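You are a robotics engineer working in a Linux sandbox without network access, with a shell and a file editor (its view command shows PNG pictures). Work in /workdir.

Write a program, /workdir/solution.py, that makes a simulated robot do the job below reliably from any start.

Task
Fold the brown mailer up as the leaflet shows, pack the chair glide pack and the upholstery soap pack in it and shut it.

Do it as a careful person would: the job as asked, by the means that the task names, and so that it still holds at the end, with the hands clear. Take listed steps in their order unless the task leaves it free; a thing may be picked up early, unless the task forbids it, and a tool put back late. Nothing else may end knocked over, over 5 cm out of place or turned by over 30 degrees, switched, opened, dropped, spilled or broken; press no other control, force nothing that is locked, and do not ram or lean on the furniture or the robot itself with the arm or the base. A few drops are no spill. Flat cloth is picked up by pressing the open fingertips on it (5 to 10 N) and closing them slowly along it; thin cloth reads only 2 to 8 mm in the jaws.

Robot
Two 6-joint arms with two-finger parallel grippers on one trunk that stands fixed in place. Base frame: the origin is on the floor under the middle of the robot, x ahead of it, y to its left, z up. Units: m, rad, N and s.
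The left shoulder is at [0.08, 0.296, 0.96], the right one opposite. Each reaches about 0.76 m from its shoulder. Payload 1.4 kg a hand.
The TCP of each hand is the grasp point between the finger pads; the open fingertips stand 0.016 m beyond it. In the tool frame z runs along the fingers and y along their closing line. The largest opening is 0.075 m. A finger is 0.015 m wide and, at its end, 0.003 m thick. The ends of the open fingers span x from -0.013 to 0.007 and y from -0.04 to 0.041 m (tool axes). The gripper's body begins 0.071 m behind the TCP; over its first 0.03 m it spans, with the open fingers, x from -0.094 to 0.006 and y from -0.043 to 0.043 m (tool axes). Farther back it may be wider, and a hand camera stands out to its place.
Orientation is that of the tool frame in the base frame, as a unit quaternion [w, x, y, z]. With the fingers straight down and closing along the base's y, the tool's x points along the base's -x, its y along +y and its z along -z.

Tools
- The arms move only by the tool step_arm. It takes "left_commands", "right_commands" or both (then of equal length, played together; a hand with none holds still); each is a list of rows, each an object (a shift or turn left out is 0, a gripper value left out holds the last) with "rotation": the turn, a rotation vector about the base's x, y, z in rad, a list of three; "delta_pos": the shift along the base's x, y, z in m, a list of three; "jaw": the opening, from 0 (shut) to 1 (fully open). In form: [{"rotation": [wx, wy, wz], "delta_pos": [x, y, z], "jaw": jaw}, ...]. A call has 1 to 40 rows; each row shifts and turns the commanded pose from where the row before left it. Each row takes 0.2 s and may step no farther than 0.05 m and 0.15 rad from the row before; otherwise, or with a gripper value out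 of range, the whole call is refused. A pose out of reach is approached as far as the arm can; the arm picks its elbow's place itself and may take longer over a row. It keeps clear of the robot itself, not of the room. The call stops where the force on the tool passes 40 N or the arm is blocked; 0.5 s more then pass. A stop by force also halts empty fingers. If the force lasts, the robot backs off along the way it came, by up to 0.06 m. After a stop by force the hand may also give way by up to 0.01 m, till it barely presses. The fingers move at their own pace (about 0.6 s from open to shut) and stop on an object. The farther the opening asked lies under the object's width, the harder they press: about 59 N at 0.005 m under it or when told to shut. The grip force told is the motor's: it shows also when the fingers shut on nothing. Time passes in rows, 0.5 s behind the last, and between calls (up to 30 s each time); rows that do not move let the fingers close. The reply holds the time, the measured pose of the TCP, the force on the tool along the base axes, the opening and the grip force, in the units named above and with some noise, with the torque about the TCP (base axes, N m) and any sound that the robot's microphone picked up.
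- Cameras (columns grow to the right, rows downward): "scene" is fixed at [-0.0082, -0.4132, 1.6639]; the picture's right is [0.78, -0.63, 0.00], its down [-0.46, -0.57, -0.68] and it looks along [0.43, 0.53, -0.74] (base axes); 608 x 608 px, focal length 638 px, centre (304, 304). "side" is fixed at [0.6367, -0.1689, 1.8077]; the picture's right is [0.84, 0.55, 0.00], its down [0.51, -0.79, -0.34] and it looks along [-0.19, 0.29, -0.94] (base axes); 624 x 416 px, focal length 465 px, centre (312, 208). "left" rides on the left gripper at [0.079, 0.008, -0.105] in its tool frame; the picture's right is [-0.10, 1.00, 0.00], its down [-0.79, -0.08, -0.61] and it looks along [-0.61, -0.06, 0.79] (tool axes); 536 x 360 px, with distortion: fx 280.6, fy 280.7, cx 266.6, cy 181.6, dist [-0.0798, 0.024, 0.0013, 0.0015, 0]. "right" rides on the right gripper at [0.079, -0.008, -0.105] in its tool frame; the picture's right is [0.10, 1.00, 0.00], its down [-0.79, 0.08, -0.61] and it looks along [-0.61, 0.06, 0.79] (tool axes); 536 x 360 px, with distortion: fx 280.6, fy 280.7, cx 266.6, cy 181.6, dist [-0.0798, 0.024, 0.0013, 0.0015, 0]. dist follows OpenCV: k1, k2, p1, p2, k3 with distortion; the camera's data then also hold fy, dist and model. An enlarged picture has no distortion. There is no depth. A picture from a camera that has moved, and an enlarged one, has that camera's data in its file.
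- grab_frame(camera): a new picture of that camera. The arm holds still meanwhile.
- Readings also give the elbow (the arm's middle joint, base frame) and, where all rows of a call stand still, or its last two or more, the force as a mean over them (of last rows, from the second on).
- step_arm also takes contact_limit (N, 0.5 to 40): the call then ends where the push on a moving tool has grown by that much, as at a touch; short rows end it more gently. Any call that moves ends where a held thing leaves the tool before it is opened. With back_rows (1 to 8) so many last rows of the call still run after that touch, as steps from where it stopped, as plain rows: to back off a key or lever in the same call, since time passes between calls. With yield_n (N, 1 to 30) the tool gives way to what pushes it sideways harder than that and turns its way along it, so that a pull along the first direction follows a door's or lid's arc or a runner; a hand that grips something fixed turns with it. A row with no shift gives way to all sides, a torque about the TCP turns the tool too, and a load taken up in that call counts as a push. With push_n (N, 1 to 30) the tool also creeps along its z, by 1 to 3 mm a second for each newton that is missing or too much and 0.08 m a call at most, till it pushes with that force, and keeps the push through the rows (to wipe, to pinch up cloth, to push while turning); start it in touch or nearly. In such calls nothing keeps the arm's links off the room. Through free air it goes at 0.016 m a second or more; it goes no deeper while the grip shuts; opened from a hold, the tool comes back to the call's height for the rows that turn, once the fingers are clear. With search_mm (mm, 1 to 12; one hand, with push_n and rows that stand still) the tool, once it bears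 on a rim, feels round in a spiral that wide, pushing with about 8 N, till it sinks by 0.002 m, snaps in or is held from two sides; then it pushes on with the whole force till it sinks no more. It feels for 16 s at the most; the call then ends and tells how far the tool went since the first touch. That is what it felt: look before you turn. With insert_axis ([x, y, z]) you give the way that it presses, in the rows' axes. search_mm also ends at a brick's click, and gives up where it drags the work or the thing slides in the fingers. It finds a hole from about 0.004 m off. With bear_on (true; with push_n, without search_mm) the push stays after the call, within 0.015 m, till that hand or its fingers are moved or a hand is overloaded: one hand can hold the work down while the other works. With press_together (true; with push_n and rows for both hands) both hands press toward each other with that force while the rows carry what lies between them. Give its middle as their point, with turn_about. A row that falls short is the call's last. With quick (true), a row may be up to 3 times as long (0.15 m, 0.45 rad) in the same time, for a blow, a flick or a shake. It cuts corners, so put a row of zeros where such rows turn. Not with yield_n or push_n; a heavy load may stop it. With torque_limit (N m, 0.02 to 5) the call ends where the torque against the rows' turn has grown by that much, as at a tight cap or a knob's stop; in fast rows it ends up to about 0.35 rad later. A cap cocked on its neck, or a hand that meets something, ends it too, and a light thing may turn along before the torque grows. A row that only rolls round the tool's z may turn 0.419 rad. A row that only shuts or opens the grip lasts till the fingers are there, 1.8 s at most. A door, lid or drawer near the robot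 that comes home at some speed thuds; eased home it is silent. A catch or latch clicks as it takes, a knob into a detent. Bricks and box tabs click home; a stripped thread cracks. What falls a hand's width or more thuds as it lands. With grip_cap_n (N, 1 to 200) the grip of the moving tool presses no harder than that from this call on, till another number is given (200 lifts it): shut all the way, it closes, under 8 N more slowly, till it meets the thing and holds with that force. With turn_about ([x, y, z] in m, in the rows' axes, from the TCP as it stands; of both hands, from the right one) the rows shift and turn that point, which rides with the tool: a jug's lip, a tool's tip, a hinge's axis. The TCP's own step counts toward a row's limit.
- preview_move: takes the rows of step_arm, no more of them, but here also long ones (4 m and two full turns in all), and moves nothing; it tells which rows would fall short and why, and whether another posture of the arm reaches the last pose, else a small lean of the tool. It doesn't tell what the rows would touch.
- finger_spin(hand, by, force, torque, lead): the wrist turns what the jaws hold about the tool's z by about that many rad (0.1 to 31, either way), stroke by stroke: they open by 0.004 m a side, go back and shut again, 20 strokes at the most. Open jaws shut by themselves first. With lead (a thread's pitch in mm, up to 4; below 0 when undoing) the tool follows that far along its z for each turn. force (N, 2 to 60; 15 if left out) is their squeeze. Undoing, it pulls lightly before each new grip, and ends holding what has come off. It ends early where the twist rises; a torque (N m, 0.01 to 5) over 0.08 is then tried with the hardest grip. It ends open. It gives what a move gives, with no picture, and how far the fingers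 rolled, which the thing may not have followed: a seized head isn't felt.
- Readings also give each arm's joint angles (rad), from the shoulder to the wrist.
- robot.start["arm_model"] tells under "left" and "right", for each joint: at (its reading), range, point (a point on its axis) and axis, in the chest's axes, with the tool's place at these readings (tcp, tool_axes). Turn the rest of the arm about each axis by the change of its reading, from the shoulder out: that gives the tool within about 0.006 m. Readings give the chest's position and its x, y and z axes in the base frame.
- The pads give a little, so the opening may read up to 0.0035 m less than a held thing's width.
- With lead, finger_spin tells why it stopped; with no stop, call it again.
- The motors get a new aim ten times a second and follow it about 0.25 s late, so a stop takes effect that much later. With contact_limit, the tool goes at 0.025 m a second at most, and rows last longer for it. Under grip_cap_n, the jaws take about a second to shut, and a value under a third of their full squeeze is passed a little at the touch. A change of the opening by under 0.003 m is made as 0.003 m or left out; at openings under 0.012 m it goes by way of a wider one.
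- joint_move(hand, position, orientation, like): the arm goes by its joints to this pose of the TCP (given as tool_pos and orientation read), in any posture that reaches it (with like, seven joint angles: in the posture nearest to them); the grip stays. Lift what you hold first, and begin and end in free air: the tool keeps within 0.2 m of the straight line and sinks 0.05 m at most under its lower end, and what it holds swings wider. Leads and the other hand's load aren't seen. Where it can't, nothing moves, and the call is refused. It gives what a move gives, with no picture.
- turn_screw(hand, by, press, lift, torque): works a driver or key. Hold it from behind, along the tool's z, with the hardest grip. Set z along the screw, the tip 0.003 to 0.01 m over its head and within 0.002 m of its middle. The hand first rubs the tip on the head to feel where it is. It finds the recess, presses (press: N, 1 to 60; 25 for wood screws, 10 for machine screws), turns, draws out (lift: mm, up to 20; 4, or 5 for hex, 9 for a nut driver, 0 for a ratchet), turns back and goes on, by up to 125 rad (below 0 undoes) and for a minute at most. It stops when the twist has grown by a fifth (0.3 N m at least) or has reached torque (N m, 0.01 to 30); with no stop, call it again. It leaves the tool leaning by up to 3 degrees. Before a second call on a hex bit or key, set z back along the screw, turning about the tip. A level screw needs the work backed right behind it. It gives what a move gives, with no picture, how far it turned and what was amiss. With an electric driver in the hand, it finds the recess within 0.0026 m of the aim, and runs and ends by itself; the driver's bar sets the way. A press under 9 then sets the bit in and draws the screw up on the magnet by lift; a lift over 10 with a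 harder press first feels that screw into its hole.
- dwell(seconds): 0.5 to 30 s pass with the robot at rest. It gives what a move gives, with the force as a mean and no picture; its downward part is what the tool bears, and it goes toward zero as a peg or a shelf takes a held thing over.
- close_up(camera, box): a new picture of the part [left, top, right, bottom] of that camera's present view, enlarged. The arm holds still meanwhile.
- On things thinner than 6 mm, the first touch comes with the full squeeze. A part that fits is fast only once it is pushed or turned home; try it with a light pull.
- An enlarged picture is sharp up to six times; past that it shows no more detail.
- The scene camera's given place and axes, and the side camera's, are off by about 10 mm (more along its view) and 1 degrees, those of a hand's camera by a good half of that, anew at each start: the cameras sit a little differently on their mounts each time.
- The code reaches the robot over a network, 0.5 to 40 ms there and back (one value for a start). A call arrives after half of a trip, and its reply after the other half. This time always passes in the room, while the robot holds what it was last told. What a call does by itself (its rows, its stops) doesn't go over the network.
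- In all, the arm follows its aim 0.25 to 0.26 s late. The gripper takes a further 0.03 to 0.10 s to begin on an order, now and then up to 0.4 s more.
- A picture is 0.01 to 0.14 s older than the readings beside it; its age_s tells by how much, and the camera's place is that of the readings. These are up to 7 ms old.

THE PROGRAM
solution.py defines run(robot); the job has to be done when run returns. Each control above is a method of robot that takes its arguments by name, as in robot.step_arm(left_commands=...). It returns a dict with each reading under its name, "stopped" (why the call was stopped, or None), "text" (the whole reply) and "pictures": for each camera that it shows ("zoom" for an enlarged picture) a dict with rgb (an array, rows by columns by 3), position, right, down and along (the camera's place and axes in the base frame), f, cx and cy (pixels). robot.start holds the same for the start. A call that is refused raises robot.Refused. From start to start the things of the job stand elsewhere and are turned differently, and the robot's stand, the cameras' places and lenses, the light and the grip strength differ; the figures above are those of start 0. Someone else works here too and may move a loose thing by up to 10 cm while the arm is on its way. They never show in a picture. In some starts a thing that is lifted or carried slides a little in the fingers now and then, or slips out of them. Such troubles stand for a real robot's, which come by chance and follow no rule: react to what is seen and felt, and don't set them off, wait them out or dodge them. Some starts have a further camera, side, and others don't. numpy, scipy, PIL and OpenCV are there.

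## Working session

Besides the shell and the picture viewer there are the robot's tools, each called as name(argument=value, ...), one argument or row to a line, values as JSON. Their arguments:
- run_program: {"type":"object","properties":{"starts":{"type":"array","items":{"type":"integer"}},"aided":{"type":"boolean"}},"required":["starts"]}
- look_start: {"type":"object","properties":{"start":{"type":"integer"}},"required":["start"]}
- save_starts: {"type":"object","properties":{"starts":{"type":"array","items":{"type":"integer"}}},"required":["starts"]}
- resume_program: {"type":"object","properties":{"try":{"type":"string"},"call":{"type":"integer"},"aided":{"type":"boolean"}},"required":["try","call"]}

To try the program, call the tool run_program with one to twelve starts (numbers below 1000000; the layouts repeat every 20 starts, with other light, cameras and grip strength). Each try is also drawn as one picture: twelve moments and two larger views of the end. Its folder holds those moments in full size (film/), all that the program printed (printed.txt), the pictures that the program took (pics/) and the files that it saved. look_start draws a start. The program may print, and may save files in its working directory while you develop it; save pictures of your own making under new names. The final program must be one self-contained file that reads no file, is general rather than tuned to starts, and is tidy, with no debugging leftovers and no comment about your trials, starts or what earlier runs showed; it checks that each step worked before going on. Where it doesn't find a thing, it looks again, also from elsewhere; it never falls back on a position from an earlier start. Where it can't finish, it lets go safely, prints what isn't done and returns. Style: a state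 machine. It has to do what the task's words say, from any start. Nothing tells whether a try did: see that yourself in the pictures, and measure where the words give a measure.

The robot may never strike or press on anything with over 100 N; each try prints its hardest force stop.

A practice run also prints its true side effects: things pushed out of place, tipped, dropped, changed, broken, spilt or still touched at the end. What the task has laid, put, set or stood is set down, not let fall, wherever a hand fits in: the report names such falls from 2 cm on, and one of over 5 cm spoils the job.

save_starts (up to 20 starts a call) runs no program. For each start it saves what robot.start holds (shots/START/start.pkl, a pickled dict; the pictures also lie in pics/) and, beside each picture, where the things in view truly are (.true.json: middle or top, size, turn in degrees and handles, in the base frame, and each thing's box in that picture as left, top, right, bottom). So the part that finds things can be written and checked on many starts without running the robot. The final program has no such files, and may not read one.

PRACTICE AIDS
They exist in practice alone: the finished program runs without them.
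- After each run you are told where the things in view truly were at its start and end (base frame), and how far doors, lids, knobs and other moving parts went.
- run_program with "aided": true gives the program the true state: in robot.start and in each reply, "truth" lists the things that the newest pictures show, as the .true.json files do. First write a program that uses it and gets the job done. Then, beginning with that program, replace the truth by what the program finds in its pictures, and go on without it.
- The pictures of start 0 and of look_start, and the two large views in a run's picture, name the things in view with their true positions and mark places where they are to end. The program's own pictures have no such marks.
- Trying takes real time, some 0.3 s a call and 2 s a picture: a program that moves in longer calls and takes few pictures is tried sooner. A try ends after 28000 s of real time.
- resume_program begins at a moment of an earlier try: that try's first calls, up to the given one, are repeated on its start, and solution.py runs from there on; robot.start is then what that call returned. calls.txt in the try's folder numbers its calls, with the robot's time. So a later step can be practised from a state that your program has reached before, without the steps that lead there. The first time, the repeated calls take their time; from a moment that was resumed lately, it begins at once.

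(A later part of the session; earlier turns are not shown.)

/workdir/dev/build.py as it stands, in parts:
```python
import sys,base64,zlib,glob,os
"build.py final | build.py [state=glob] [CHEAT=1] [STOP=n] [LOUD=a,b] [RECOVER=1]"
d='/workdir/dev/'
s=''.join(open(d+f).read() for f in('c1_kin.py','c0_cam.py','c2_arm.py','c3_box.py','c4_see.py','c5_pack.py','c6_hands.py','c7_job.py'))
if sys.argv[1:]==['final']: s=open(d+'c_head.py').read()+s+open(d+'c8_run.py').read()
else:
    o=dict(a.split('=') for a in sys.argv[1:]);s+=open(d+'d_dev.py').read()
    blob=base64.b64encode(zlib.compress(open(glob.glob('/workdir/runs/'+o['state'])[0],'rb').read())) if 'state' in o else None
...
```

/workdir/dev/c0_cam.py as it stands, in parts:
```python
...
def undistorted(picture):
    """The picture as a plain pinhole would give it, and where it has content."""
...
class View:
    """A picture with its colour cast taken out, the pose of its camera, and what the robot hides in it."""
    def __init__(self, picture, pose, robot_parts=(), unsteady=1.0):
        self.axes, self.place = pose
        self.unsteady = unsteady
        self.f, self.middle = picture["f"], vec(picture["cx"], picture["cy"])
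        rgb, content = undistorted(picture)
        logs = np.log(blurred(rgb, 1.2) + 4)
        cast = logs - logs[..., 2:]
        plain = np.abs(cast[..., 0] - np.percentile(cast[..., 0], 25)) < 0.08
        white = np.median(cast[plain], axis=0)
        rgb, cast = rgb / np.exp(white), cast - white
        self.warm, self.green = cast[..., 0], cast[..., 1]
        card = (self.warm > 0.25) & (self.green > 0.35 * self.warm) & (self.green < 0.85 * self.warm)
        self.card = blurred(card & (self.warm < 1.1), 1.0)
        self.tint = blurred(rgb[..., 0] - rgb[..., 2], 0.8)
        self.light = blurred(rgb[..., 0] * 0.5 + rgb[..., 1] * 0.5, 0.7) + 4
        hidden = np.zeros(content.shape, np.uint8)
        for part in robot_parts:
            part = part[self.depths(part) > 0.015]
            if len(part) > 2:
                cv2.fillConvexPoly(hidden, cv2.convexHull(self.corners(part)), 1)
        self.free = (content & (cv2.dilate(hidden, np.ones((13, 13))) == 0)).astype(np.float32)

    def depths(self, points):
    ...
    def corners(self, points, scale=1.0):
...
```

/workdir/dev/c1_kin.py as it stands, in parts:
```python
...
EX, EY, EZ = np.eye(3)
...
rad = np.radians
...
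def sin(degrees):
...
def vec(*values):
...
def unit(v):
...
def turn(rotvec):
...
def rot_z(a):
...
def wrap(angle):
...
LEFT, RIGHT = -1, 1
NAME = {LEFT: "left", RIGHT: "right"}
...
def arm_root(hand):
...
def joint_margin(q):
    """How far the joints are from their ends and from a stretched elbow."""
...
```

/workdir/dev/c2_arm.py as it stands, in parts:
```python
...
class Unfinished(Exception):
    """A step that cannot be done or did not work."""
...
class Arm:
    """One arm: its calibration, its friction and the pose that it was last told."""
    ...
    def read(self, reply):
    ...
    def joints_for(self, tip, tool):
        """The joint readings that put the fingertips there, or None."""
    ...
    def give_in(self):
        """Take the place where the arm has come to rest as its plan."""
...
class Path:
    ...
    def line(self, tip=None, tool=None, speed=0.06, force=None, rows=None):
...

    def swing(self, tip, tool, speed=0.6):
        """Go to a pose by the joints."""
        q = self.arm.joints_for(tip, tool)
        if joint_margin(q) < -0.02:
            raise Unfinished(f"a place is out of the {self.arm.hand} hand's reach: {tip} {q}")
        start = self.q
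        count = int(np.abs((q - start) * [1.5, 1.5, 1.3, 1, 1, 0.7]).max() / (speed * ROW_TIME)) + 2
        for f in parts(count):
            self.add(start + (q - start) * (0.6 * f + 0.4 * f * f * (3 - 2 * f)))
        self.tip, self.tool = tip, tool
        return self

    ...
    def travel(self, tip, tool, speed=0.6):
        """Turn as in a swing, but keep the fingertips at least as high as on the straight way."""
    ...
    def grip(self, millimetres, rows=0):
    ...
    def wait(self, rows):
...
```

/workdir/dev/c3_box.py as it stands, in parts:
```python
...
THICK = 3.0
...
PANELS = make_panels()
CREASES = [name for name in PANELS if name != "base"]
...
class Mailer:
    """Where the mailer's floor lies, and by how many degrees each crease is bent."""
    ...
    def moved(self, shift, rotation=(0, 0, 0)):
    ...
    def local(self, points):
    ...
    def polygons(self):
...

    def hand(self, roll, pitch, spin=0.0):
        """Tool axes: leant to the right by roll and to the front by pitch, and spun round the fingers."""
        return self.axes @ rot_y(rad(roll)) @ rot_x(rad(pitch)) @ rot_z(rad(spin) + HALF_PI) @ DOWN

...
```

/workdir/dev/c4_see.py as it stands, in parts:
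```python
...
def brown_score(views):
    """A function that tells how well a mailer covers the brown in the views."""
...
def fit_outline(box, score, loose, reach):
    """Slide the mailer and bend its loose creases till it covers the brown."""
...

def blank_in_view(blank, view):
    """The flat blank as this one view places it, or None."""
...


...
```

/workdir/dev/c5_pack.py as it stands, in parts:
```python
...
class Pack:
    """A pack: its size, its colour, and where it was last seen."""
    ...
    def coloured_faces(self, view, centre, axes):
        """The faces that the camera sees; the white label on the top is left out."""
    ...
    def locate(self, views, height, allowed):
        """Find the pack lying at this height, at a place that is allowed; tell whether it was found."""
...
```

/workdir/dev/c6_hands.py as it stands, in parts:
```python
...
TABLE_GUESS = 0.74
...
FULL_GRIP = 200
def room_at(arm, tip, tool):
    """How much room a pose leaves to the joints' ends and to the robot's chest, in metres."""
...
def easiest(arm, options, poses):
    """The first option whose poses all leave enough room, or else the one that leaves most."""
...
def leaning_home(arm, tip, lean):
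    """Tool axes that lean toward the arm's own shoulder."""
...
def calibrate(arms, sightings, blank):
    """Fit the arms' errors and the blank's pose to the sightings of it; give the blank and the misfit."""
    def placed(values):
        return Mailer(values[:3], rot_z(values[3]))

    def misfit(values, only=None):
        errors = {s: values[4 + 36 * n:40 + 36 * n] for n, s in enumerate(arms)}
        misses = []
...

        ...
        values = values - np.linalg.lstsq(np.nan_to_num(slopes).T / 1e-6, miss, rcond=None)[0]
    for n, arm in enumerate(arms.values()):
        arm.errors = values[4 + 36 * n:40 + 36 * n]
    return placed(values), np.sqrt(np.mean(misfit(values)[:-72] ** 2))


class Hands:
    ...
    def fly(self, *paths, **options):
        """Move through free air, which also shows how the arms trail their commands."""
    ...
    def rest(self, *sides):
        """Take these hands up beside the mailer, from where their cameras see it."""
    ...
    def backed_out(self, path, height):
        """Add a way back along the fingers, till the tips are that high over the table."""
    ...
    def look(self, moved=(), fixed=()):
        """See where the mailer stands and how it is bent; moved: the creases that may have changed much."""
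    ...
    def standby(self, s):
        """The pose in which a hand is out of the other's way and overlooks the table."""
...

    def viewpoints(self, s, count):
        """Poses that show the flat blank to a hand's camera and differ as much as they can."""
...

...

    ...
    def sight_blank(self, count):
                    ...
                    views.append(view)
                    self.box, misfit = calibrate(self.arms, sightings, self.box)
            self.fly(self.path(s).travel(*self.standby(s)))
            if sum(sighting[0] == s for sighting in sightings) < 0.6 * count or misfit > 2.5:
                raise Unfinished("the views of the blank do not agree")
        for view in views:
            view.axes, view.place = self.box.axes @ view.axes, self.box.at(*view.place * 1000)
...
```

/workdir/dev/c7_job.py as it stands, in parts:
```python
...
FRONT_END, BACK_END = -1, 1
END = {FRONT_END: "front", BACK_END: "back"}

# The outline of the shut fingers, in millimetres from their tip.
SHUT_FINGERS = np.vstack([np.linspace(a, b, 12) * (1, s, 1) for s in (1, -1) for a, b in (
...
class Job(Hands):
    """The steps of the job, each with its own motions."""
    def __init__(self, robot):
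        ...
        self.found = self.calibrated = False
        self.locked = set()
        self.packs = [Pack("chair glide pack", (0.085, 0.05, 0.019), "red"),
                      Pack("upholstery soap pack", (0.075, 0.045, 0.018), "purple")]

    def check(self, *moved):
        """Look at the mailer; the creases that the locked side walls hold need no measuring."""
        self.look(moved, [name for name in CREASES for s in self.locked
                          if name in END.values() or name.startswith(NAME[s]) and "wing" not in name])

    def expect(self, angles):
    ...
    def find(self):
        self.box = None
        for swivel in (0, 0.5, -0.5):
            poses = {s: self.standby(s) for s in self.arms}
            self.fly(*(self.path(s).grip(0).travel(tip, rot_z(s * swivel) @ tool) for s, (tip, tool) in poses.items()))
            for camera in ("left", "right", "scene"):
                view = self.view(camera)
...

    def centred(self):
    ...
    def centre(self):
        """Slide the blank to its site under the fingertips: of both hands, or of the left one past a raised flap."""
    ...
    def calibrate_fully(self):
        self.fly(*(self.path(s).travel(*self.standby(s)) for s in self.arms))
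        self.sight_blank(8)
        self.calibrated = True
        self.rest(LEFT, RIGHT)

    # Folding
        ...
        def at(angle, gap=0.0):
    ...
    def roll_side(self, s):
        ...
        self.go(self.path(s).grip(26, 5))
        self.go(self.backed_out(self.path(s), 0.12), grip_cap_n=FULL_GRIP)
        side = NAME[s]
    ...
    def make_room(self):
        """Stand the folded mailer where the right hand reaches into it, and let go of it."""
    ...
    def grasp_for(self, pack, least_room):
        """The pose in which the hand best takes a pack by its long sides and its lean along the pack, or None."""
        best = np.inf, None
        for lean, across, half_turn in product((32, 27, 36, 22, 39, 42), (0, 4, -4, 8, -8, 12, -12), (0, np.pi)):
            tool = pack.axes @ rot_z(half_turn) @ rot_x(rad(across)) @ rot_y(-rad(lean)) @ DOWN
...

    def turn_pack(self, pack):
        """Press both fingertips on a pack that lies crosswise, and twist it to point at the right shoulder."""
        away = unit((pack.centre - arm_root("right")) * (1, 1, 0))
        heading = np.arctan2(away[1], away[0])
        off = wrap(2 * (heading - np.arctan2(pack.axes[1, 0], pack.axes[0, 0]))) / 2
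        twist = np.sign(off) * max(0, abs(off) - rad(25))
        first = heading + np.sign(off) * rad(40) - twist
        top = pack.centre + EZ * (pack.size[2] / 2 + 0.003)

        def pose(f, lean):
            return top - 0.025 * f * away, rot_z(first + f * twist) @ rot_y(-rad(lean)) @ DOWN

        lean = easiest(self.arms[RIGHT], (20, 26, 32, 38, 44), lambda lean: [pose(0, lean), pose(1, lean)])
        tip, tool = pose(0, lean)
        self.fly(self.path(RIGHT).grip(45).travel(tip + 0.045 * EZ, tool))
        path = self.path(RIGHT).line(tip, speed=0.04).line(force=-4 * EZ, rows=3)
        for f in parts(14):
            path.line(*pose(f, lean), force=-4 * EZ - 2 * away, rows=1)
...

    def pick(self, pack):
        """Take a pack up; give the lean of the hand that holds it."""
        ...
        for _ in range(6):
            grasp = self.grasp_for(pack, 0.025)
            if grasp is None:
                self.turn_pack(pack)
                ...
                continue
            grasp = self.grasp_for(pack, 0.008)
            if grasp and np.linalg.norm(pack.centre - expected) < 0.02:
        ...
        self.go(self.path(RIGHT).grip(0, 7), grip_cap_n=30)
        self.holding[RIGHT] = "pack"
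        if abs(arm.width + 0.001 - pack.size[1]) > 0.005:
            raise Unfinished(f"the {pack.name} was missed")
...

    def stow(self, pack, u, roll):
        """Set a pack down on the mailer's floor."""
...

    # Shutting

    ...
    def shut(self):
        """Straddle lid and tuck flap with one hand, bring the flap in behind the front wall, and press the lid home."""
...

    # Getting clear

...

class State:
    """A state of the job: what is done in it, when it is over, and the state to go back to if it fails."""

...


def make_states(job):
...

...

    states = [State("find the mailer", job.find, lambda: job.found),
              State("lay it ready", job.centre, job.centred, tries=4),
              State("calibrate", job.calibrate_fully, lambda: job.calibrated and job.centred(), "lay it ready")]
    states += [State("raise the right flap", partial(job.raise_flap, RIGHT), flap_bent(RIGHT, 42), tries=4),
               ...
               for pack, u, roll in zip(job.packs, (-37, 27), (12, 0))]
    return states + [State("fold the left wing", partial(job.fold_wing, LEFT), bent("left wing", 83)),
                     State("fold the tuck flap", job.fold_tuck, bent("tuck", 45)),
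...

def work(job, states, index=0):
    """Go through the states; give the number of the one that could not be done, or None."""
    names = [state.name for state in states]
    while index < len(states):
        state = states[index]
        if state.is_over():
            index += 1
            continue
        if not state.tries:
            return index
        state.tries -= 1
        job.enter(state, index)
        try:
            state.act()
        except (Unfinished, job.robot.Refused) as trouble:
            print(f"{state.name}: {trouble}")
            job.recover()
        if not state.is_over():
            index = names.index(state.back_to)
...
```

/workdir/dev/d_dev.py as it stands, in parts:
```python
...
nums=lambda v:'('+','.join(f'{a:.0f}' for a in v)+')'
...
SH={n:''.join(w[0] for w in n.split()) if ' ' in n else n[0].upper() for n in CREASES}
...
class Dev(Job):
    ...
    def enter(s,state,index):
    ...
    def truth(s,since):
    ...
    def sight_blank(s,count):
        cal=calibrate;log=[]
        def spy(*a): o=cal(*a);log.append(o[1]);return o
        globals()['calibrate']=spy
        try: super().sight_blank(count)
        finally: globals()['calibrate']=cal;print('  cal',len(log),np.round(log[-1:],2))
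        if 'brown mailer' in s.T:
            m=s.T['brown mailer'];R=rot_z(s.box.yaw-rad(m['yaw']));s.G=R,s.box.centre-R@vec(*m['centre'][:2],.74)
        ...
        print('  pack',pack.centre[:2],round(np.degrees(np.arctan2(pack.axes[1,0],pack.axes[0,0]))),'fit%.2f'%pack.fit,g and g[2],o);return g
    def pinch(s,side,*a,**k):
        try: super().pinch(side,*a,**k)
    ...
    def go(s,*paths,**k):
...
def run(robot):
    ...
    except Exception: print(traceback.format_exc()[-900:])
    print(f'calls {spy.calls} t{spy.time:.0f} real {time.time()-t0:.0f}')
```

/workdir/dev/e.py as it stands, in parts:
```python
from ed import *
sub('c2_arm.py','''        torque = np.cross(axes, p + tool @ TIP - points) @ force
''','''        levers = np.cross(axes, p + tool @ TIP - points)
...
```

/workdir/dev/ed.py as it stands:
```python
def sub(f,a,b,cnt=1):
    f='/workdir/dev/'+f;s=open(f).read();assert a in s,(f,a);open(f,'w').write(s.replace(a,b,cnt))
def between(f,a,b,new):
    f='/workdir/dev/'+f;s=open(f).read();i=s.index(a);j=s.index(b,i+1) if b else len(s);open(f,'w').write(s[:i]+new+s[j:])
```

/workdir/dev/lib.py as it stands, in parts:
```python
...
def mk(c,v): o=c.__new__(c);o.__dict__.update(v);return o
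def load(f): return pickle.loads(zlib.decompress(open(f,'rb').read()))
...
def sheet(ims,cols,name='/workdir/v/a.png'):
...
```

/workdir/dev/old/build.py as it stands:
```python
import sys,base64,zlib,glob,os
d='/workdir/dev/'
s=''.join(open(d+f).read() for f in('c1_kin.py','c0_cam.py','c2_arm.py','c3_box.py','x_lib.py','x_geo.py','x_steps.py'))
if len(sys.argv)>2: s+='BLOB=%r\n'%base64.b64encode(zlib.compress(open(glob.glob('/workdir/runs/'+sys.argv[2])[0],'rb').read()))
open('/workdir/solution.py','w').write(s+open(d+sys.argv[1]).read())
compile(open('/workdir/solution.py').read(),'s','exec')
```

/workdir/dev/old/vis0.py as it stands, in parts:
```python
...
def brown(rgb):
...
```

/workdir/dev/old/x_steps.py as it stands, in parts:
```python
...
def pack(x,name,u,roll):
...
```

```bash
cd /workdir/dev; ls ../runs/084_start10/*.pk; cat > t.py <<'E'
from lib import *
ims=[]
for f,n,sz,c in(('083_start10/049',0,(0.085,0.05,0.019),'red'),('084_start10/059',1,(0.075,0.045,0.018),'purple'),('083_start10/047',0,(0.085,0.05,0.019),'red'),('083_start10/048',0,(0.085,0.05,0.019),'red')):
    k=load(f'/workdir/runs/{f}.pk');raw=k['raw'][0];v=View(*raw);p=Pack("s",sz,c);b=mk(Mailer,k['box']);ok=p.locate([v],b.centre[2]+.003,lambda p:True)
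    print(ok,p.fit,ok and b.local(p.centre),ok and np.degrees(np.arctan2(p.axes[1,0],p.axes[0,0])-b.yaw))
    im=np.clip(undistorted(raw[0])[0]*1.3,0,255).astype(np.uint8);im[v.free<.5]//=2
    if ok:
        for face in p.coloured_faces(v,p.centre,p.axes): cv2.polylines(im,[v.corners(face)],True,(0,255,0))
    ims.append(im)
sheet(ims,2)
E
python3 t.py
```

```text
../runs/084_start10/051.pk
../runs/084_start10/052.pk
../runs/084_start10/053.pk
../runs/084_start10/054.pk
../runs/084_start10/055.pk
../runs/084_start10/056.pk
../runs/084_start10/057.pk
../runs/084_start10/058.pk
../runs/084_start10/059.pk
True 0.9910313901345291 [-40.01   -3.452  12.5  ] 90.9222020758098
False 0.3625 False False
False 0.20783564261825133 False False
True 0.5067137809187279 [-15.844  -3.823  12.5  ] -90.75104514512199
```

View /workdir/v/a.png

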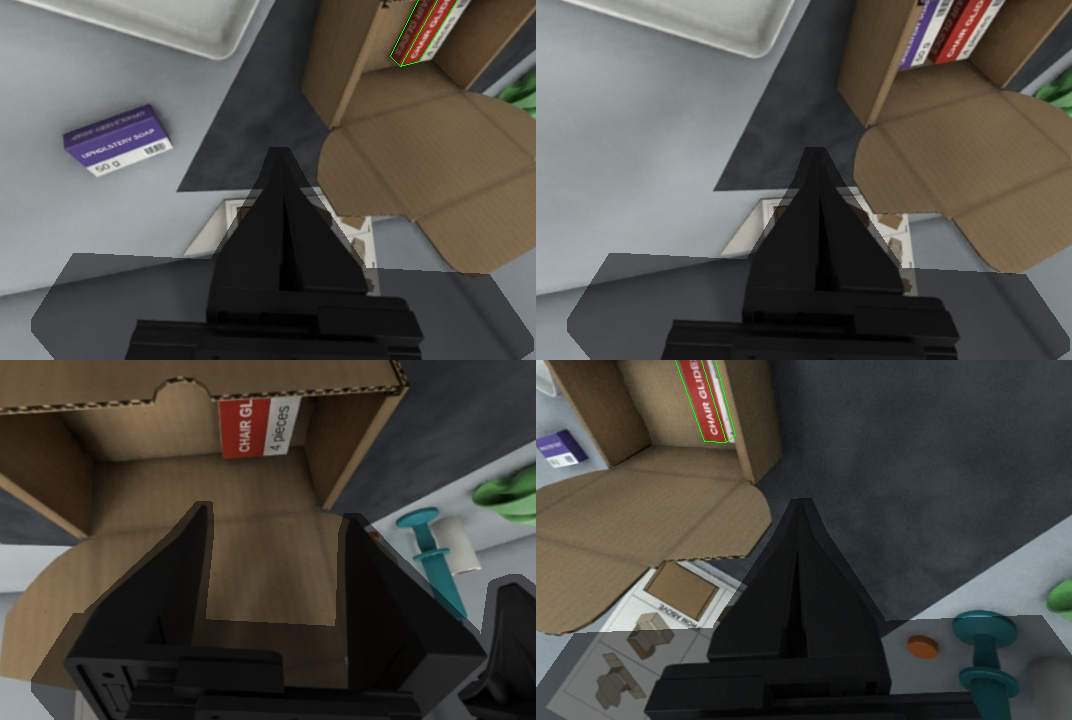

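```bash
cd /workdir/dev; python3 - <<'E'
from ed import *
# View.hide
sub('c0_cam.py','''        hidden = np.zeros(content.shape, np.uint8)
        for part in robot_parts:
            part = part[self.depths(part) > 0.015]
            if len(part) > 2:
                cv2.fillConvexPoly(hidden, cv2.convexHull(self.corners(part)), 1)
        self.free = (content & (cv2.dilate(hidden, np.ones((13, 13))) == 0)).astype(np.float32)
''','''        self.free = content.astype(np.float32)
        self.hide(robot_parts)

    def hide(self, solids):
        """Leave out what these convex solids cover."""
        hidden = np.zeros(self.free.shape, np.uint8)
        for solid in solids:
            solid = solid[self.depths(solid) > 0.015]
            if len(solid) > 2:
                cv2.fillConvexPoly(hidden, cv2.convexHull(self.corners(solid)), 1)
        self.free *= cv2.dilate(hidden, np.ones((13, 13))) == 0
        return self
''')
sub('c3_box.py','''    def hand(self, roll''','''    def walls_toward(self, eye):
        """The panels that stand between an eye and the inside of the folded mailer."""
        sides = [np.prod((np.array([eye, self.at(0, 0, 15)]) - origin) @ axes[:, 2])
                 for axes, origin in map(self.frame, PANELS)]
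        return [polygon for polygon, side in zip(self.polygons(), sides) if side < 0]

    def hand(self, roll''')
s=open('c7_job.py').read()
a=s.index('    def turn_pack');b=s.index('    def pick')
s=s[:a]+'''    def turn_pack(self, pack):
        """Push the nearer end of a pack round, so that it points more toward the right shoulder."""
        arm = self.arms[RIGHT]
        home = (arm_root(arm.hand) - pack.centre) * (1, 1, 0)
        along, across = (axis * np.sign(axis @ home) for axis in pack.axes.T[:2])
        first = pack.centre + 0.36 * pack.size[0] * along - (pack.size[1] / 2 + 0.012) * across - 0.001 * EZ
        pivot = pack.centre - 0.04 * along
        way = [pivot + turn(rad(angle) * np.cross(along, across)) @ (first - pivot) for angle in range(0, 36, 7)]
        tool = easiest(arm, [leaning_home(arm, first, lean) for lean in (20, 26, 32, 38, 44)],
                       lambda tool: [(first - 0.012 * across + height * EZ, tool) for height in (0, 0.05)])
        self.fly(self.path(RIGHT).grip(0).travel(first - 0.012 * across + 0.05 * EZ, tool))
        path = self.path(RIGHT).line(first - 0.012 * across, speed=0.05)
        for point in way:
            path.line(point, speed=0.03)
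        self.go(path.wait(2).line(way[-2]).line(path.tip + 0.06 * EZ))

'''+s[b:]
a=s.index('    def stow');b=s.index('    # Shutting')
s=s[:a]+'''    def set_down(self, pack, tip, tool):
        """Lower the held pack till it bears on the mailer's floor, let go of it, and look down on it."""
        path = self.path(RIGHT).line(tip + 0.012 * EZ, tool)
        self.go(path.wait(2))
        tip = tip + np.clip(path.tip - self.arms[RIGHT].tip()[0], -0.006, 0.006) * (0.7, 0.7, 0)
        path = self.path(RIGHT).line(tip, speed=0.03).line(force=-1.5 * EZ, rows=2).wait(1)
        self.go(path.line(force=np.zeros(3), rows=1).line(path.tip + 0.001 * EZ))
        self.go(self.path(RIGHT).grip(1000 * pack.size[1] + 9, 5))
        del self.holding[RIGHT]
        self.fly(self.path(RIGHT).line(self.box.at(self.box.local(tip)[0], -6, 100), speed=0.08).grip(75, 2))

    def lies_inside(self, pack):
        """Look whether a pack lies on the mailer's floor."""
        box, view = self.box, self.view("right")
        return pack.locate([view.hide(box.walls_toward(view.place))], box.centre[2] + THICK / 1000,
                           lambda point: np.all(np.abs(box.local(point)[:2]) < (85, 60)))

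    def stow(self, pack, u, roll):
        """Set a pack down on the mailer's floor, clear of where the wings and the tuck flap come in."""
        self.make_room()
        lean, box = self.pick(pack), self.box
        pitch = np.clip(lean, 29, 36 - roll / 4)
        tool, z = box.hand(roll, pitch), 7 + 40 * sin(abs(lean - pitch)) + 25 * sin(roll)
        self.go(self.path(RIGHT).travel(box.at(225, -8, z + 85), tool).line(box.at(u, 0, z + 80), speed=0.1).wait(2))
        self.set_down(pack, box.at(u, 5, z), tool)
        pack.packed = self.lies_inside(pack)
        self.fly(self.path(RIGHT).line(box.at(195, -20, 135), speed=0.12))
        self.check()

'''+s[b:]
a=s.index('    # Getting clear');b=s.index('class State')
s=s[:a]+'''    # After a step has failed

    def withdraw(self):
        """Let go of everything, setting a pack down first, and take both hands up."""
        for s, arm in self.arms.items():
            if self.holding.get(s) == "pack" and arm.width > 0.015:
                self.put_back()
            self.holding.pop(s, None)
            arm.give_in()
            self.go(self.path(s).wait(3), may_lose=True)
            path = self.path(s).grip(1000 * arm.width + 20, 4)
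            if path.tip[2] < TABLE_GUESS + 0.12:
                path.reachable_part(path.tip - path.tool[:, 2] * 0.11)
            self.go(path, may_lose=True)

    def put_back(self):
        """Set the held pack down where it was taken from."""
        tip, tool = self.taken_at
        path = self.path(RIGHT)
        path.line(vec(*path.tip[:2], max(path.tip[2], tip[2] + 0.055 + 0.04 * (self.box.local(path.tip)[0] < 150))))
        path.travel(vec(*tip[:2], path.tip[2]), tool)
        self.go(path.line(tip + 0.02 * EZ).line(tip, speed=0.03).wait(2), may_lose=True)

    def search(self):
        """Look for the mailer from farther away, from one place after the other, and measure it anew."""
        loose = [name for name in CREASES if name not in self.held_creases() and "inner" not in name]
        for swivel in SWIVELS:
            self.stand_by(swivel)
            self.box = find_nearby(self.box, [self.view(NAME[s]) for s in self.arms])
            try:
                return self.check(*loose)
            except Unfinished as trouble:
                print(trouble)
        raise Unfinished("the mailer was lost from sight")

    def recover(self):
        self.withdraw()
        if self.calibrated:
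            self.search()
        else:
            self.found = False


'''+s[b:]
s=s.replace('''    def check(self, *moved):
        """Look at the mailer; the creases that the locked side walls hold need no measuring."""
        self.look(moved, [name for name in CREASES for s in self.locked
                          if name in END.values() or name.startswith(NAME[s]) and "wing" not in name])
''','''    def held_creases(self):
        """The creases that the locked side walls hold, which need no measuring."""
        return [name for name in CREASES for s in self.locked
                if name in END.values() or name.startswith(NAME[s]) and "wing" not in name]

    def check(self, *moved):
        self.look(moved, self.held_creases())
''')
s=s.replace('''        for swivel in (0, 0.5, -0.5):
            poses = {s: self.standby(s) for s in self.arms}
            self.fly(*(self.path(s).grip(0).travel(tip, rot_z(s * swivel) @ tool) for s, (tip, tool) in poses.items()))
''','''        for swivel in SWIVELS:
            self.stand_by(swivel)
''')
s=s.replace('''        self.fly(*(self.path(s).travel(*self.standby(s)) for s in self.arms))
        self.sight_blank(8)
        self.calibrated = True
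        self.rest(LEFT, RIGHT)
''','''        self.stand_by()
        self.sight_blank(8)
        sighted = self.box
        self.look(fixed=CREASES)
        self.calibrated = np.linalg.norm(self.box.centre - sighted.centre) < 0.005
''')
s=s.replace('''        self.holding[RIGHT] = "pack"
''','''        self.holding[RIGHT], self.taken_at = "pack", (tip, tool)
''')
s=s.replace('''        self.locked = set()
''','''        self.locked, self.taken_at = set(), None
''')
s=s.replace('''END = {FRONT_END: "front", BACK_END: "back"}
''','''END = {FRONT_END: "front", BACK_END: "back"}
SWIVELS = (0, 0.5, -0.5)
''')
s=s.replace('''        self.go(self.backed_out(self.path(s), 0.12), grip_cap_n=FULL_GRIP)''','''        self.go(self.backed_out(self.path(s), 0.12), grip_cap_n=FULL_GRIP, may_lose=True)''')
s=s.replace('''job.centre, job.centred, tries=4),
              State("calibrate", job.calibrate_fully, lambda: job.calibrated and job.centred(), "lay it ready")]''','''job.centre, job.centred, "find the mailer", 5),
              State("calibrate", job.calibrate_fully, lambda: job.calibrated and job.centred(), "find the mailer")]''')
s=s.replace('''job.find, lambda: job.found),''','''job.find, lambda: job.found, tries=5),''')
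s=s.replace('wing", 83)','wing", 78)')
a=s.index('def work(')
s=s[:a]+'''def work(job, states, index=0):
    """Go through the states; give those that are left undone."""
    names = [state.name for state in states]
    while index < len(states):
        state = states[index]
        if state.is_over():
            index += 1
            continue
        if not state.tries:
            break
        state.tries -= 1
        job.enter(state, index)
        if not (attempt(job, state.name, state.act) or any(attempt(job, "recover", job.recover) for _ in range(3))):
            break
        if not state.is_over():
            index = names.index(state.back_to)
    return names[index:]
'''
s=s.replace('''def work(''','''def attempt(job, name, act):
    """Do something; tell whether it ran to its end."""
    try:
        act()
    except (Unfinished, job.robot.Refused) as trouble:
        print(f"{name}: {trouble}")
        return False
    return True


def work(''')
open('c7_job.py','w').write(s)
sub('c6_hands.py','''    def viewpoints(''','''    def stand_by(self, swivel=0.0):
        poses = {s: self.standby(s) for s in self.arms}
        self.fly(*(self.path(s).travel(tip, rot_z(s * swivel) @ tool).grip(0) for s, (tip, tool) in poses.items()))

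    def viewpoints(''')
sub('c2_arm.py','''    def swing(''','''    def reachable_part(self, tip):
        """Go toward a place as far as the arm reaches."""
        for point in np.linspace(self.tip, tip, 8)[1:]:
            if joint_margin(self.arm.joints_for(point, self.tool)) < -0.02:
                break
            self.line(point, rows=1)
        return self

    def swing(''')
sub('c4_see.py','''def blank_in_view(''','''def find_nearby(box, views):
    """The mailer, bent as it was, at the place nearby where it best covers the brown."""
    score, shifts = brown_score(views), np.arange(-0.12, 0.13, 0.03)
    places = [box.moved(vec(x, y, 0), rad(yaw) * EZ) for x, y, yaw in product(shifts, shifts, range(-45, 46, 15))]
    return fit_outline(max(places, key=score), score, [], 0.015)


def blank_in_view(''')
sub('c6_hands.py','''                    self.box, misfit = calibrate(self.arms, sightings, self.box)
            self.fly(self.path(s).travel(*self.standby(s)))
            if sum(sighting[0] == s for sighting in sightings) < 0.6 * count or misfit > 2.5:
                raise Unfinished("the views of the blank do not agree")
''','''                    self.box = calibrate(self.arms, sightings, self.box)
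            self.fly(self.path(s).travel(*self.standby(s)))
            if sum(sighting[0] == s for sighting in sightings) < 0.6 * count:
                raise Unfinished(f"the {arm.hand} hand's camera did not see the blank")
''')
sub('c6_hands.py','''    for n, arm in enumerate(arms.values()):
        arm.errors = values[4 + 36 * n:40 + 36 * n]
    return placed(values), np.sqrt(np.mean(misfit(values)[:-72] ** 2))
''','''    if np.sqrt(np.mean(misfit(values)[:-72] ** 2)) > 2.5:
        raise Unfinished("the views of the blank do not agree")
    for n, arm in enumerate(arms.values()):
        arm.errors = values[4 + 36 * n:40 + 36 * n]
    return Mailer(values[:3], rot_z(values[3]))
''')
sub('c6_hands.py','''; give the blank and the misfit."""
    def placed(values):
        return Mailer(values[:3], rot_z(values[3]))

''','''; give the blank."""
''')
sub('d_dev.py','''        cal=calibrate;log=[]
        def spy(*a): o=cal(*a);log.append(o[1]);return o
        globals()['calibrate']=spy
        try: super().sight_blank(count)
        finally: globals()['calibrate']=cal;print('  cal',len(log),np.round(log[-1:],2))
''','''        super().sight_blank(count)
''')
sub('d_dev.py',"    def pinch(s,side","""    def lies_inside(s,pack):
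        ok=super().lies_inside(pack);t=s.T.get(pack.name);o=''
        if t and s.G: o=' true'+nums(s.box.local(s.G[0]@vec(*t['centre'])+s.G[1]))+' y%.0f'%((t['yaw']-np.degrees(s.box.yaw))%180)
        print('  inside',ok,'fit%.2f'%pack.fit,nums(s.box.local(pack.centre)),'y%.0f'%(np.degrees(np.arctan2(pack.axes[1,0],pack.axes[0,0])-s.box.yaw)%180),o);return ok
    def pinch(s,side""")
sub('d_dev.py',"""    print(f'calls {spy.calls}""","""    if job.G: print('end',*[f'{SH[n]}:{a:.0f}' for n,a in job.truth(-1)[1].items() if n in('lid','tuck','left wing','right wing')])
    print(f'calls {spy.calls}""")
E
grep -n "out of the" c2_arm.py; cat dr.sh; cat dry.py | head -100
```

```text
179:                raise Unfinished(f"a place is out of the {self.arm.hand} hand's reach: {tip} {q}")
196:            raise Unfinished(f"a place is out of the {self.arm.hand} hand's reach: {tip} {q}")
#!/bin/bash
# dr.sh first last layouts...
export OMP_NUM_THREADS=1; cd /workdir/dev; a=$1; b=$2; shift 2; L=("$@"); h=$(( (${#L[@]}+1)/2 ))
python3 dry.py $a $b ${L[@]:0:$h} > /tmp/d1.txt 2>&1 & python3 dry.py $a $b ${L[@]:$h} > /tmp/d2.txt 2>&1; wait; cat /tmp/d1.txt /tmp/d2.txt | grep -v "^Trace\|^Unfin"
import sys,pickle,os,traceback,numpy as np
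exec(compile(open('/workdir/solution.py').read(),'solution.py','exec'));DRY=True
src=open('/workdir/dev/old/x_geo.py').read();FING=FINGER;exec(src[:src.index('def panel_dist')].replace("_box(.06,.1,.024,-.095,-.135)","_box(.063,.097,.018,-.092,-.128)"))
LAY=pickle.load(open('/workdir/dev/layouts.pkl','rb'))
for k,m in zip(range(20,24),((.382,.294),(.52,.294),(.534,.098),(.534,.22))):
    l=LAY[0];d=vec(*m,.74)-l['mat'];LAY[k]=dict(C=l['C']+d,yaw=l['yaw'],mat=l['mat']+d,packs={n:dict(p,centre=p['centre']+d*[.3,1,0]) for n,p in l['packs'].items()}) if isinstance(LAY,dict) else None
def panel_dist(box,P,name):
    A,t=box.frame(name);Q=(P-t)@A*1e3;a=PANELS[name][3];Q=Q[np.abs(Q[:,2])<30]
    if not len(Q): return 99
    d=np.roll(a,-1,0)-a;w=Q[:,None,:2]-a;s=np.clip((w*d).sum(2)/(d*d).sum(1),0,1);e=np.linalg.norm(w-s[...,None]*d,axis=2).min(1)
    cr=((a[:,1]>Q[:,None,1])!=((a+d)[:,1]>Q[:,None,1]))&(w[...,0]<d[:,0]*w[...,1]/(d[:,1]+1e-12));e[cr.sum(1)%2==1]=0
    return np.hypot(e,np.maximum(np.abs(Q[:,2]-1.5)-1.5,0)).min()
def clearance(job,st,moving,free):
    H={h:hand_pts(job.arms[h],*st[h]) for h in st};o={};D=job.true_mat-[.534,.146,.74]
    l,r=H[LEFT],H[RIGHT];A=np.vstack(l[:2])[::2];B=np.vstack(r[:2])[::2];tb=cKDTree(B);q=lambda t,P:t.query(P,distance_upper_bound=.11)[0].min()
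    o['hands']=1e3*min(q(tb,A),q(cKDTree(r[1]),l[1])-.015,q(tb,l[2])-.04,q(cKDTree(r[2]),A)-.04,q(cKDTree(r[2]),l[2])-.08)
    for s in moving:
        f,b,k,shaft=H[s];h=NAME[s][0];P=np.vstack([f,b]);qq=st[s][0]
        o[h+':table']=1e3*(b[:,2].min()-.74);
        o[h+':plate']=1e3*np.hypot(np.maximum(P[:,0]-.17,0),np.maximum(np.abs(P[:,2]-.87)-.02,0)).min()
        cyl=lambda P:np.hypot(np.maximum(np.linalg.norm((P-D)[:,:2]-[.55,.455],axis=1)-np.where(P[:,2]<.83,.034,.022),0),np.maximum(P[:,2]-.923,0)).min()
        o[h+':roller']=1e3*cyl(P);o[h+':armroller']=1e3*(cyl(k)-.04);Q=P-D
        o[h+':tray']=1e3*np.linalg.norm(np.maximum(np.abs(Q-[.435,-.235,.752])-[.108,.108,.013],0),axis=1).min()+8
        Z=Q[(Q[:,1]>-.05)&(Q[:,2]<1.02)];o[h+':leaflet']=1e3*(((Z-[.75,0,.74])@[-.87,0,.5]).min(initial=1))
        for p in job.packs:
            t=job.lay['packs'][p.name]
            if not p.packed and not job.state.startswith('pack'): o[h+':pack']=min(o.get(h+':pack',99),8+1e3*np.linalg.norm(np.maximum(np.abs((P-t['centre'])@rot_z(rad(t['yaw'])))-p.size/2,0),axis=1).min())
        if free and job.box is not None and job.holding.get(LEFT)!='flap':
            for n in PANELS: o[h+'~'+n]=panel_dist(job.box,P,n)+6
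    return o
import inspect
BAD={}
_jf=Arm.joints_for
def jf(a,tip,tool):
    q=_jf(a,tip,tool);fr=sys._getframe(1)
    if fr.f_code.co_name not in('line','swing'): return q
    m=300*joint_margin(q);what='J%d'%(1+np.minimum(np.minimum(q-Q_LOW,Q_HIGH-q),[9,9,(q[2]-.4)/2,9,9,9]).argmin()) if q is not None else 'far'
    d=0
    while q is None or q[2]<.4: d+=.005;q=_jf(a,tip+d*unit(arm_root(a.hand)-tip),tool);m=-d*1e3;what='far'
    if m<15:
        while fr.f_code.co_name in('line','swing','travel','swivel','come_to','backed_out','pinch','tilt','<genexpr>','follow'): fr=fr.f_back
        k=f'[{job.i}]{fr.f_code.co_name[:6]}:{fr.f_lineno}:{a.hand[0]}{what}';BAD[k]=min(BAD.get(k,99),m)
    return np.clip(q,Q_LOW,Q_HIGH)
Arm.joints_for=jf
class Mock:
    class Refused(Exception): pass
    def __init__(s,n): s.start=pickle.load(open(f'/workdir/shots/{n%20}/start.pkl','rb'));s.t=0
    def __getattr__(s,n):
        def f(**k):
            s.t+=.5+.2*len(k.get('left_commands',k.get('right_commands',[])))+k.get('seconds',0);r={'stopped':None,'heard':'click'}
            for a in s.job.arms.values():
                q=a.q;h=a.hand;r[h+'_joint angles']=[q[0],q[1],0,*q[2:]];r[h+'_gripper_width']=max(a.jaw*.075,s.job.w);r[h+'_tool_pos']=[0,0,0];r[h+'_orientation']=[1,0,0,0]
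            return r
        return f
class Dry(Job):
    w=.002;free=False
    def enter(s,state,i):
        if i>=LAST: raise Halt
        s.state=state.name;s.i=i;s.w=.002
    def find(s):
        s.found=True
        s.fly(*(s.path(h).grip(0).travel(*s.standby(h)) for h in s.arms));s.box=Mailer(s.lay['C'],rot_z(rad(s.lay['yaw'])));s.mat=s.true_mat;s.sight_blank(3)
    def sight_blank(s,n):
        for h in s.arms:
            for p in s.viewpoints(h,n): s.fly(s.path(h).travel(*p))
            s.fly(s.path(h).travel(*s.standby(h)))
    def view(s,c): return None
    def measure(s,v,moved,fixed): return s.box.bent({'back':66}) if 'left back ear' in moved else s.box
    def pinch(s,h,*a): s.w=.008 if a[4]=='side wall' else .002;super().pinch(h,*a)
    def pick(s,p):
        t=s.lay['packs'][p.name];s.w=p.size[1]
        def loc(*a): p.centre,p.axes=vec(*t['centre']),rot_z(rad(t['yaw']));return True
        p.locate=loc;p.guesses=lambda *a:[s.box.centre];l=super().pick(p);s.W.setdefault(s.i,{})['lean']=-l if l>36 else 99;return l
    def fly(s,*p,**k): s.free=True;super().fly(*p,**k);s.free=False
    def go(s,*paths,**k):
        st={h:(a.q,a.jaw) for h,a in s.arms.items()};n=max(len(p.rows) for p in paths);side={a:h for h,a in s.arms.items()};W=s.W.setdefault(s.i,{})
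        for j in list(range(1,n,3))+[n-1] if s.i>=FIRST else():
            for p in paths:
                if p.rows: st[side[p.arm]]=p.rows[min(j,len(p.rows)-1)][:2]
            for key,v in clearance(s,st,[side[p.arm] for p in paths],s.free).items(): W[key]=min(W.get(key,1e9),v)
        super().go(*paths,**k)
    def recover(s): traceback.print_exc(limit=-3);raise Halt
FIRST,LAST=int(sys.argv[1]),int(sys.argv[2])
for n in map(int,sys.argv[3:]):
    m=Mock(n);job=Dry(m);m.job=job;job.lay=LAY[n];job.W={};job.true_mat=job.lay['mat']
    try: work(job,make_states(job))
    except Halt: pass
    print(n,job.true_mat[:2],round(m.t),'s',' '.join(f'[{i}] '+' '.join(f'{k}={v:.0f}' for k,v in W.items() if v<12) for i,W in job.W.items() if min(W.values(),default=99)<12),'\n     ',' '.join(f'{k}={v:.0f}' for k,v in BAD.items()),flush=True);BAD.clear()
```

```bash
cd /workdir/dev; cat > c_head.py <<'E'
"""Fold the brown mailer, pack the two packs in it and shut it.

The job is a state machine (make_states and work, at the end of this file). Each state is one fold or one pack,
and it is over only when the hand cameras, the jaws or the click of the tabs show that it has worked.
The flat blank, whose shape is known, first serves as the target on which both arms and their cameras are
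calibrated. The arms are soft, so every motion is laid out in joint angles together with the force that it exerts.
"""
E
cat > c8_run.py <<'E'


def run(robot):
    job = Job(robot)
    undone = work(job, make_states(job))
    if undone:
        attempt(job, "let go", job.withdraw)
        print("Not done: " + "; ".join(undone))
    else:
        print("The mailer is folded, packed and shut.")
E
python3 - <<'E'
from ed import *
sub('build.py',"+s+open(d+'c8_run.py').read()","+s.replace('        job.enter(state, index)\\n','').replace(': {tip} {q}','').replace('states, index=0):','states):').replace('    names = [state.name for state in states]','    names, index = [state.name for state in states], 0')+open(d+'c8_run.py').read()")
sub('dry.py',"    def view(s,c): return None","    def view(s,c): return None\n    def lies_inside(s,p): return True\n    def turn_pack(s,p):\n        print('turn',p.name);super().turn_pack(p);t=s.lay['packs'][p.name];h=arm_root('right')-p.centre;off=np.degrees(wrap(2*(np.arctan2(h[1],h[0])-rad(t['yaw'])))/2);t['yaw']+=np.sign(off)*30")
sub('dry.py',"p.guesses=lambda *a:[s.box.centre];","p.fit=1;")
E
python3 build.py; ./dr.sh 17 19 0 1 2 3 4 5 6 7 8 9 10 11 12 13 14 15 16 17 18 19
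```

```text
0 [0.434 0.246] 680 s  
      
1 [0.482 0.246] 683 s  
      
2 [0.382 0.194] 676 s [18] r~right wing=8 
      
3 [0.382 0.098] 686 s  
      
4 [0.386 0.25 ] 679 s  
      
NoneType: None
turn upholstery soap pack
turn upholstery soap pack
turn upholstery soap pack
turn upholstery soap pack
turn upholstery soap pack
turn upholstery soap pack
pack the upholstery soap pack: the upholstery soap pack cannot be taken hold of
5 [0.382 0.194] 735 s [18] r:leaflet=3 
      
6 [0.382 0.246] 688 s  
      
7 [0.534 0.15 ] 682 s  
      
8 [0.386 0.146] 685 s [18] r:tray=9 
      
9 [0.534 0.146] 685 s [17] lean=-39 [18] lean=-42 
      
turn upholstery soap pack
10 [0.486 0.294] 698 s  
      
11 [0.482 0.194] 674 s  
      
12 [0.386 0.194] 682 s  
      
13 [0.434 0.198] 679 s  
      
14 [0.382 0.242] 683 s  
      
15 [0.434 0.25 ] 682 s  
      
16 [0.382 0.15 ] 679 s  
      
17 [0.434 0.294] 680 s  
      
18 [0.434 0.146] 686 s  
      
19 [0.386 0.198] 688 s  
      
```

```bash
cd /workdir/dev; cat > t.py <<'E'
from lib import *
LAY=pickle.load(open('/workdir/dev/layouts.pkl','rb'));arm=Arm('right',pickle.load(open('/workdir/shots/5/start.pkl','rb')))
for n in range(20):
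    o=[]
    for k,p in LAY[n]['packs'].items():
        c=vec(*p['centre']);h=c-arm_root('right');o.append('%s %.3f off%4.0f  '%(c[:2],np.hypot(*h[:2]),np.degrees(wrap(2*(np.arctan2(h[1],h[0])-rad(p['yaw'])))/2)))
    print(n,LAY[n]['mat'][:2],*o)
for r in(.55,.58,.6,.62,.64,.66,.68):
    t=vec(*(arm_root('right')[:2]+[r,0]),.747);print(r,['%.3f'%min(room_at(arm,t+h*EZ,leaning_home(arm,t,l)) for h in(0,.05)) for l in(20,26,32,36,39,42,45,50)])
E
python3 t.py
```

```text
0 [0.434 0.246] [ 0.566 -0.201] 0.516 off  44   [ 0.547 -0.024] 0.560 off -63  
1 [0.482 0.246] [ 0.586 -0.086] 0.568 off  60   [ 0.65  -0.194] 0.599 off  59  
2 [0.382 0.194] [ 0.518 -0.243] 0.462 off -42   [ 0.508 -0.078] 0.500 off   0  
3 [0.382 0.098] [ 0.479 -0.332] 0.420 off  21   [ 0.568 -0.197] 0.518 off -56  
4 [0.386 0.25 ] [ 0.519 -0.232] 0.464 off -54   [ 0.48  -0.055] 0.486 off -48  
5 [0.382 0.194] [ 0.492 -0.226] 0.438 off -69   [ 0.689 -0.064] 0.672 off -19  
6 [0.382 0.246] [ 0.517 -0.069] 0.512 off  77   [ 0.504 -0.188] 0.458 off -79  
7 [0.534 0.15 ] [ 0.639 -0.245] 0.582 off -50   [ 0.63  -0.114] 0.600 off -50  
8 [0.386 0.146] [ 0.54  -0.163] 0.499 off  84   [ 0.444 -0.12 ] 0.424 off -49  
9 [0.534 0.146] [ 0.703 -0.254] 0.645 off -17   [ 0.686 -0.116] 0.652 off  22  
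10 [0.486 0.294] [ 0.608 -0.143] 0.570 off  71   [ 0.599 -0.032] 0.602 off  78  
11 [0.482 0.194] [ 0.614 -0.17 ] 0.569 off  27   [ 0.597 -0.261] 0.538 off   0  
12 [0.386 0.194] [ 0.506 -0.251] 0.449 off  17   [ 0.527 -0.11 ] 0.504 off -11  
13 [0.434 0.198] [ 0.518 -0.265] 0.459 off  38   [ 0.525 -0.076] 0.516 off -35  
14 [0.382 0.242] [ 0.588 -0.175] 0.543 off -67   [ 0.453 -0.119] 0.433 off -85  
15 [0.434 0.25 ] [ 0.593 -0.093] 0.572 off -57   [ 0.514 -0.017] 0.535 off -54  
16 [0.382 0.15 ] [ 0.513 -0.279] 0.453 off -85   [ 0.475 -0.137] 0.446 off  26  
17 [0.434 0.294] [ 0.559 -0.031] 0.567 off -12   [ 0.54  -0.196] 0.491 off -77  
18 [0.434 0.146] [ 0.639 -0.157] 0.596 off -69   [ 0.511 -0.151] 0.475 off -73  
19 [0.386 0.198] [ 0.486 -0.12 ] 0.462 off -44   [ 0.612 -0.172] 0.567 off  17  
0.55 ['0.071', '0.113', '0.145', '0.163', '0.176', '0.187', '0.198', '0.214']
0.58 ['-0.300', '0.067', '0.109', '0.131', '0.146', '0.159', '0.171', '0.189']
0.6 ['-0.300', '0.012', '0.079', '0.106', '0.123', '0.138', '0.151', '0.170']
0.62 ['-0.300', '-0.300', '0.037', '0.075', '0.096', '0.113', '0.129', '0.150']
0.64 ['-0.300', '-0.300', '-0.300', '0.030', '0.062', '0.084', '0.103', '0.127']
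0.66 ['-0.300', '-0.300', '-0.300', '-0.300', '-0.005', '0.045', '0.071', '0.101']
0.68 ['-0.300', '-0.300', '-0.300', '-0.300', '-0.300', '-0.300', '0.020', '0.069']
```

```bash
cd /workdir/dev; python3 - <<'E'
from ed import *
sub('c7_job.py','(32, 27, 36, 22, 39, 42), (0','(32, 27, 36, 22, 39, 42, 45, 47), (0')
sub('c7_job.py','''            grasp = self.grasp_for(pack, 0.025)
''','''            crosswise = abs(pack.axes[:, 0] @ unit((pack.centre - arm_root(arm.hand)) * (1, 1, 0))) < 0.8
            grasp = self.grasp_for(pack, 0.025 if crosswise else 0.004)
''')
sub('c7_job.py','grasp = self.grasp_for(pack, 0.008)','grasp = self.grasp_for(pack, 0.004)')
E
python3 build.py; ./dr.sh 17 19 5 9 10 18
```

```text
5 [0.382 0.194] 684 s [18] r:table=8 lean=-47 
      
9 [0.534 0.146] 685 s [17] lean=-39 [18] lean=-42 
      
turn upholstery soap pack
10 [0.486 0.294] 698 s  
      
18 [0.434 0.146] 686 s  
      
```

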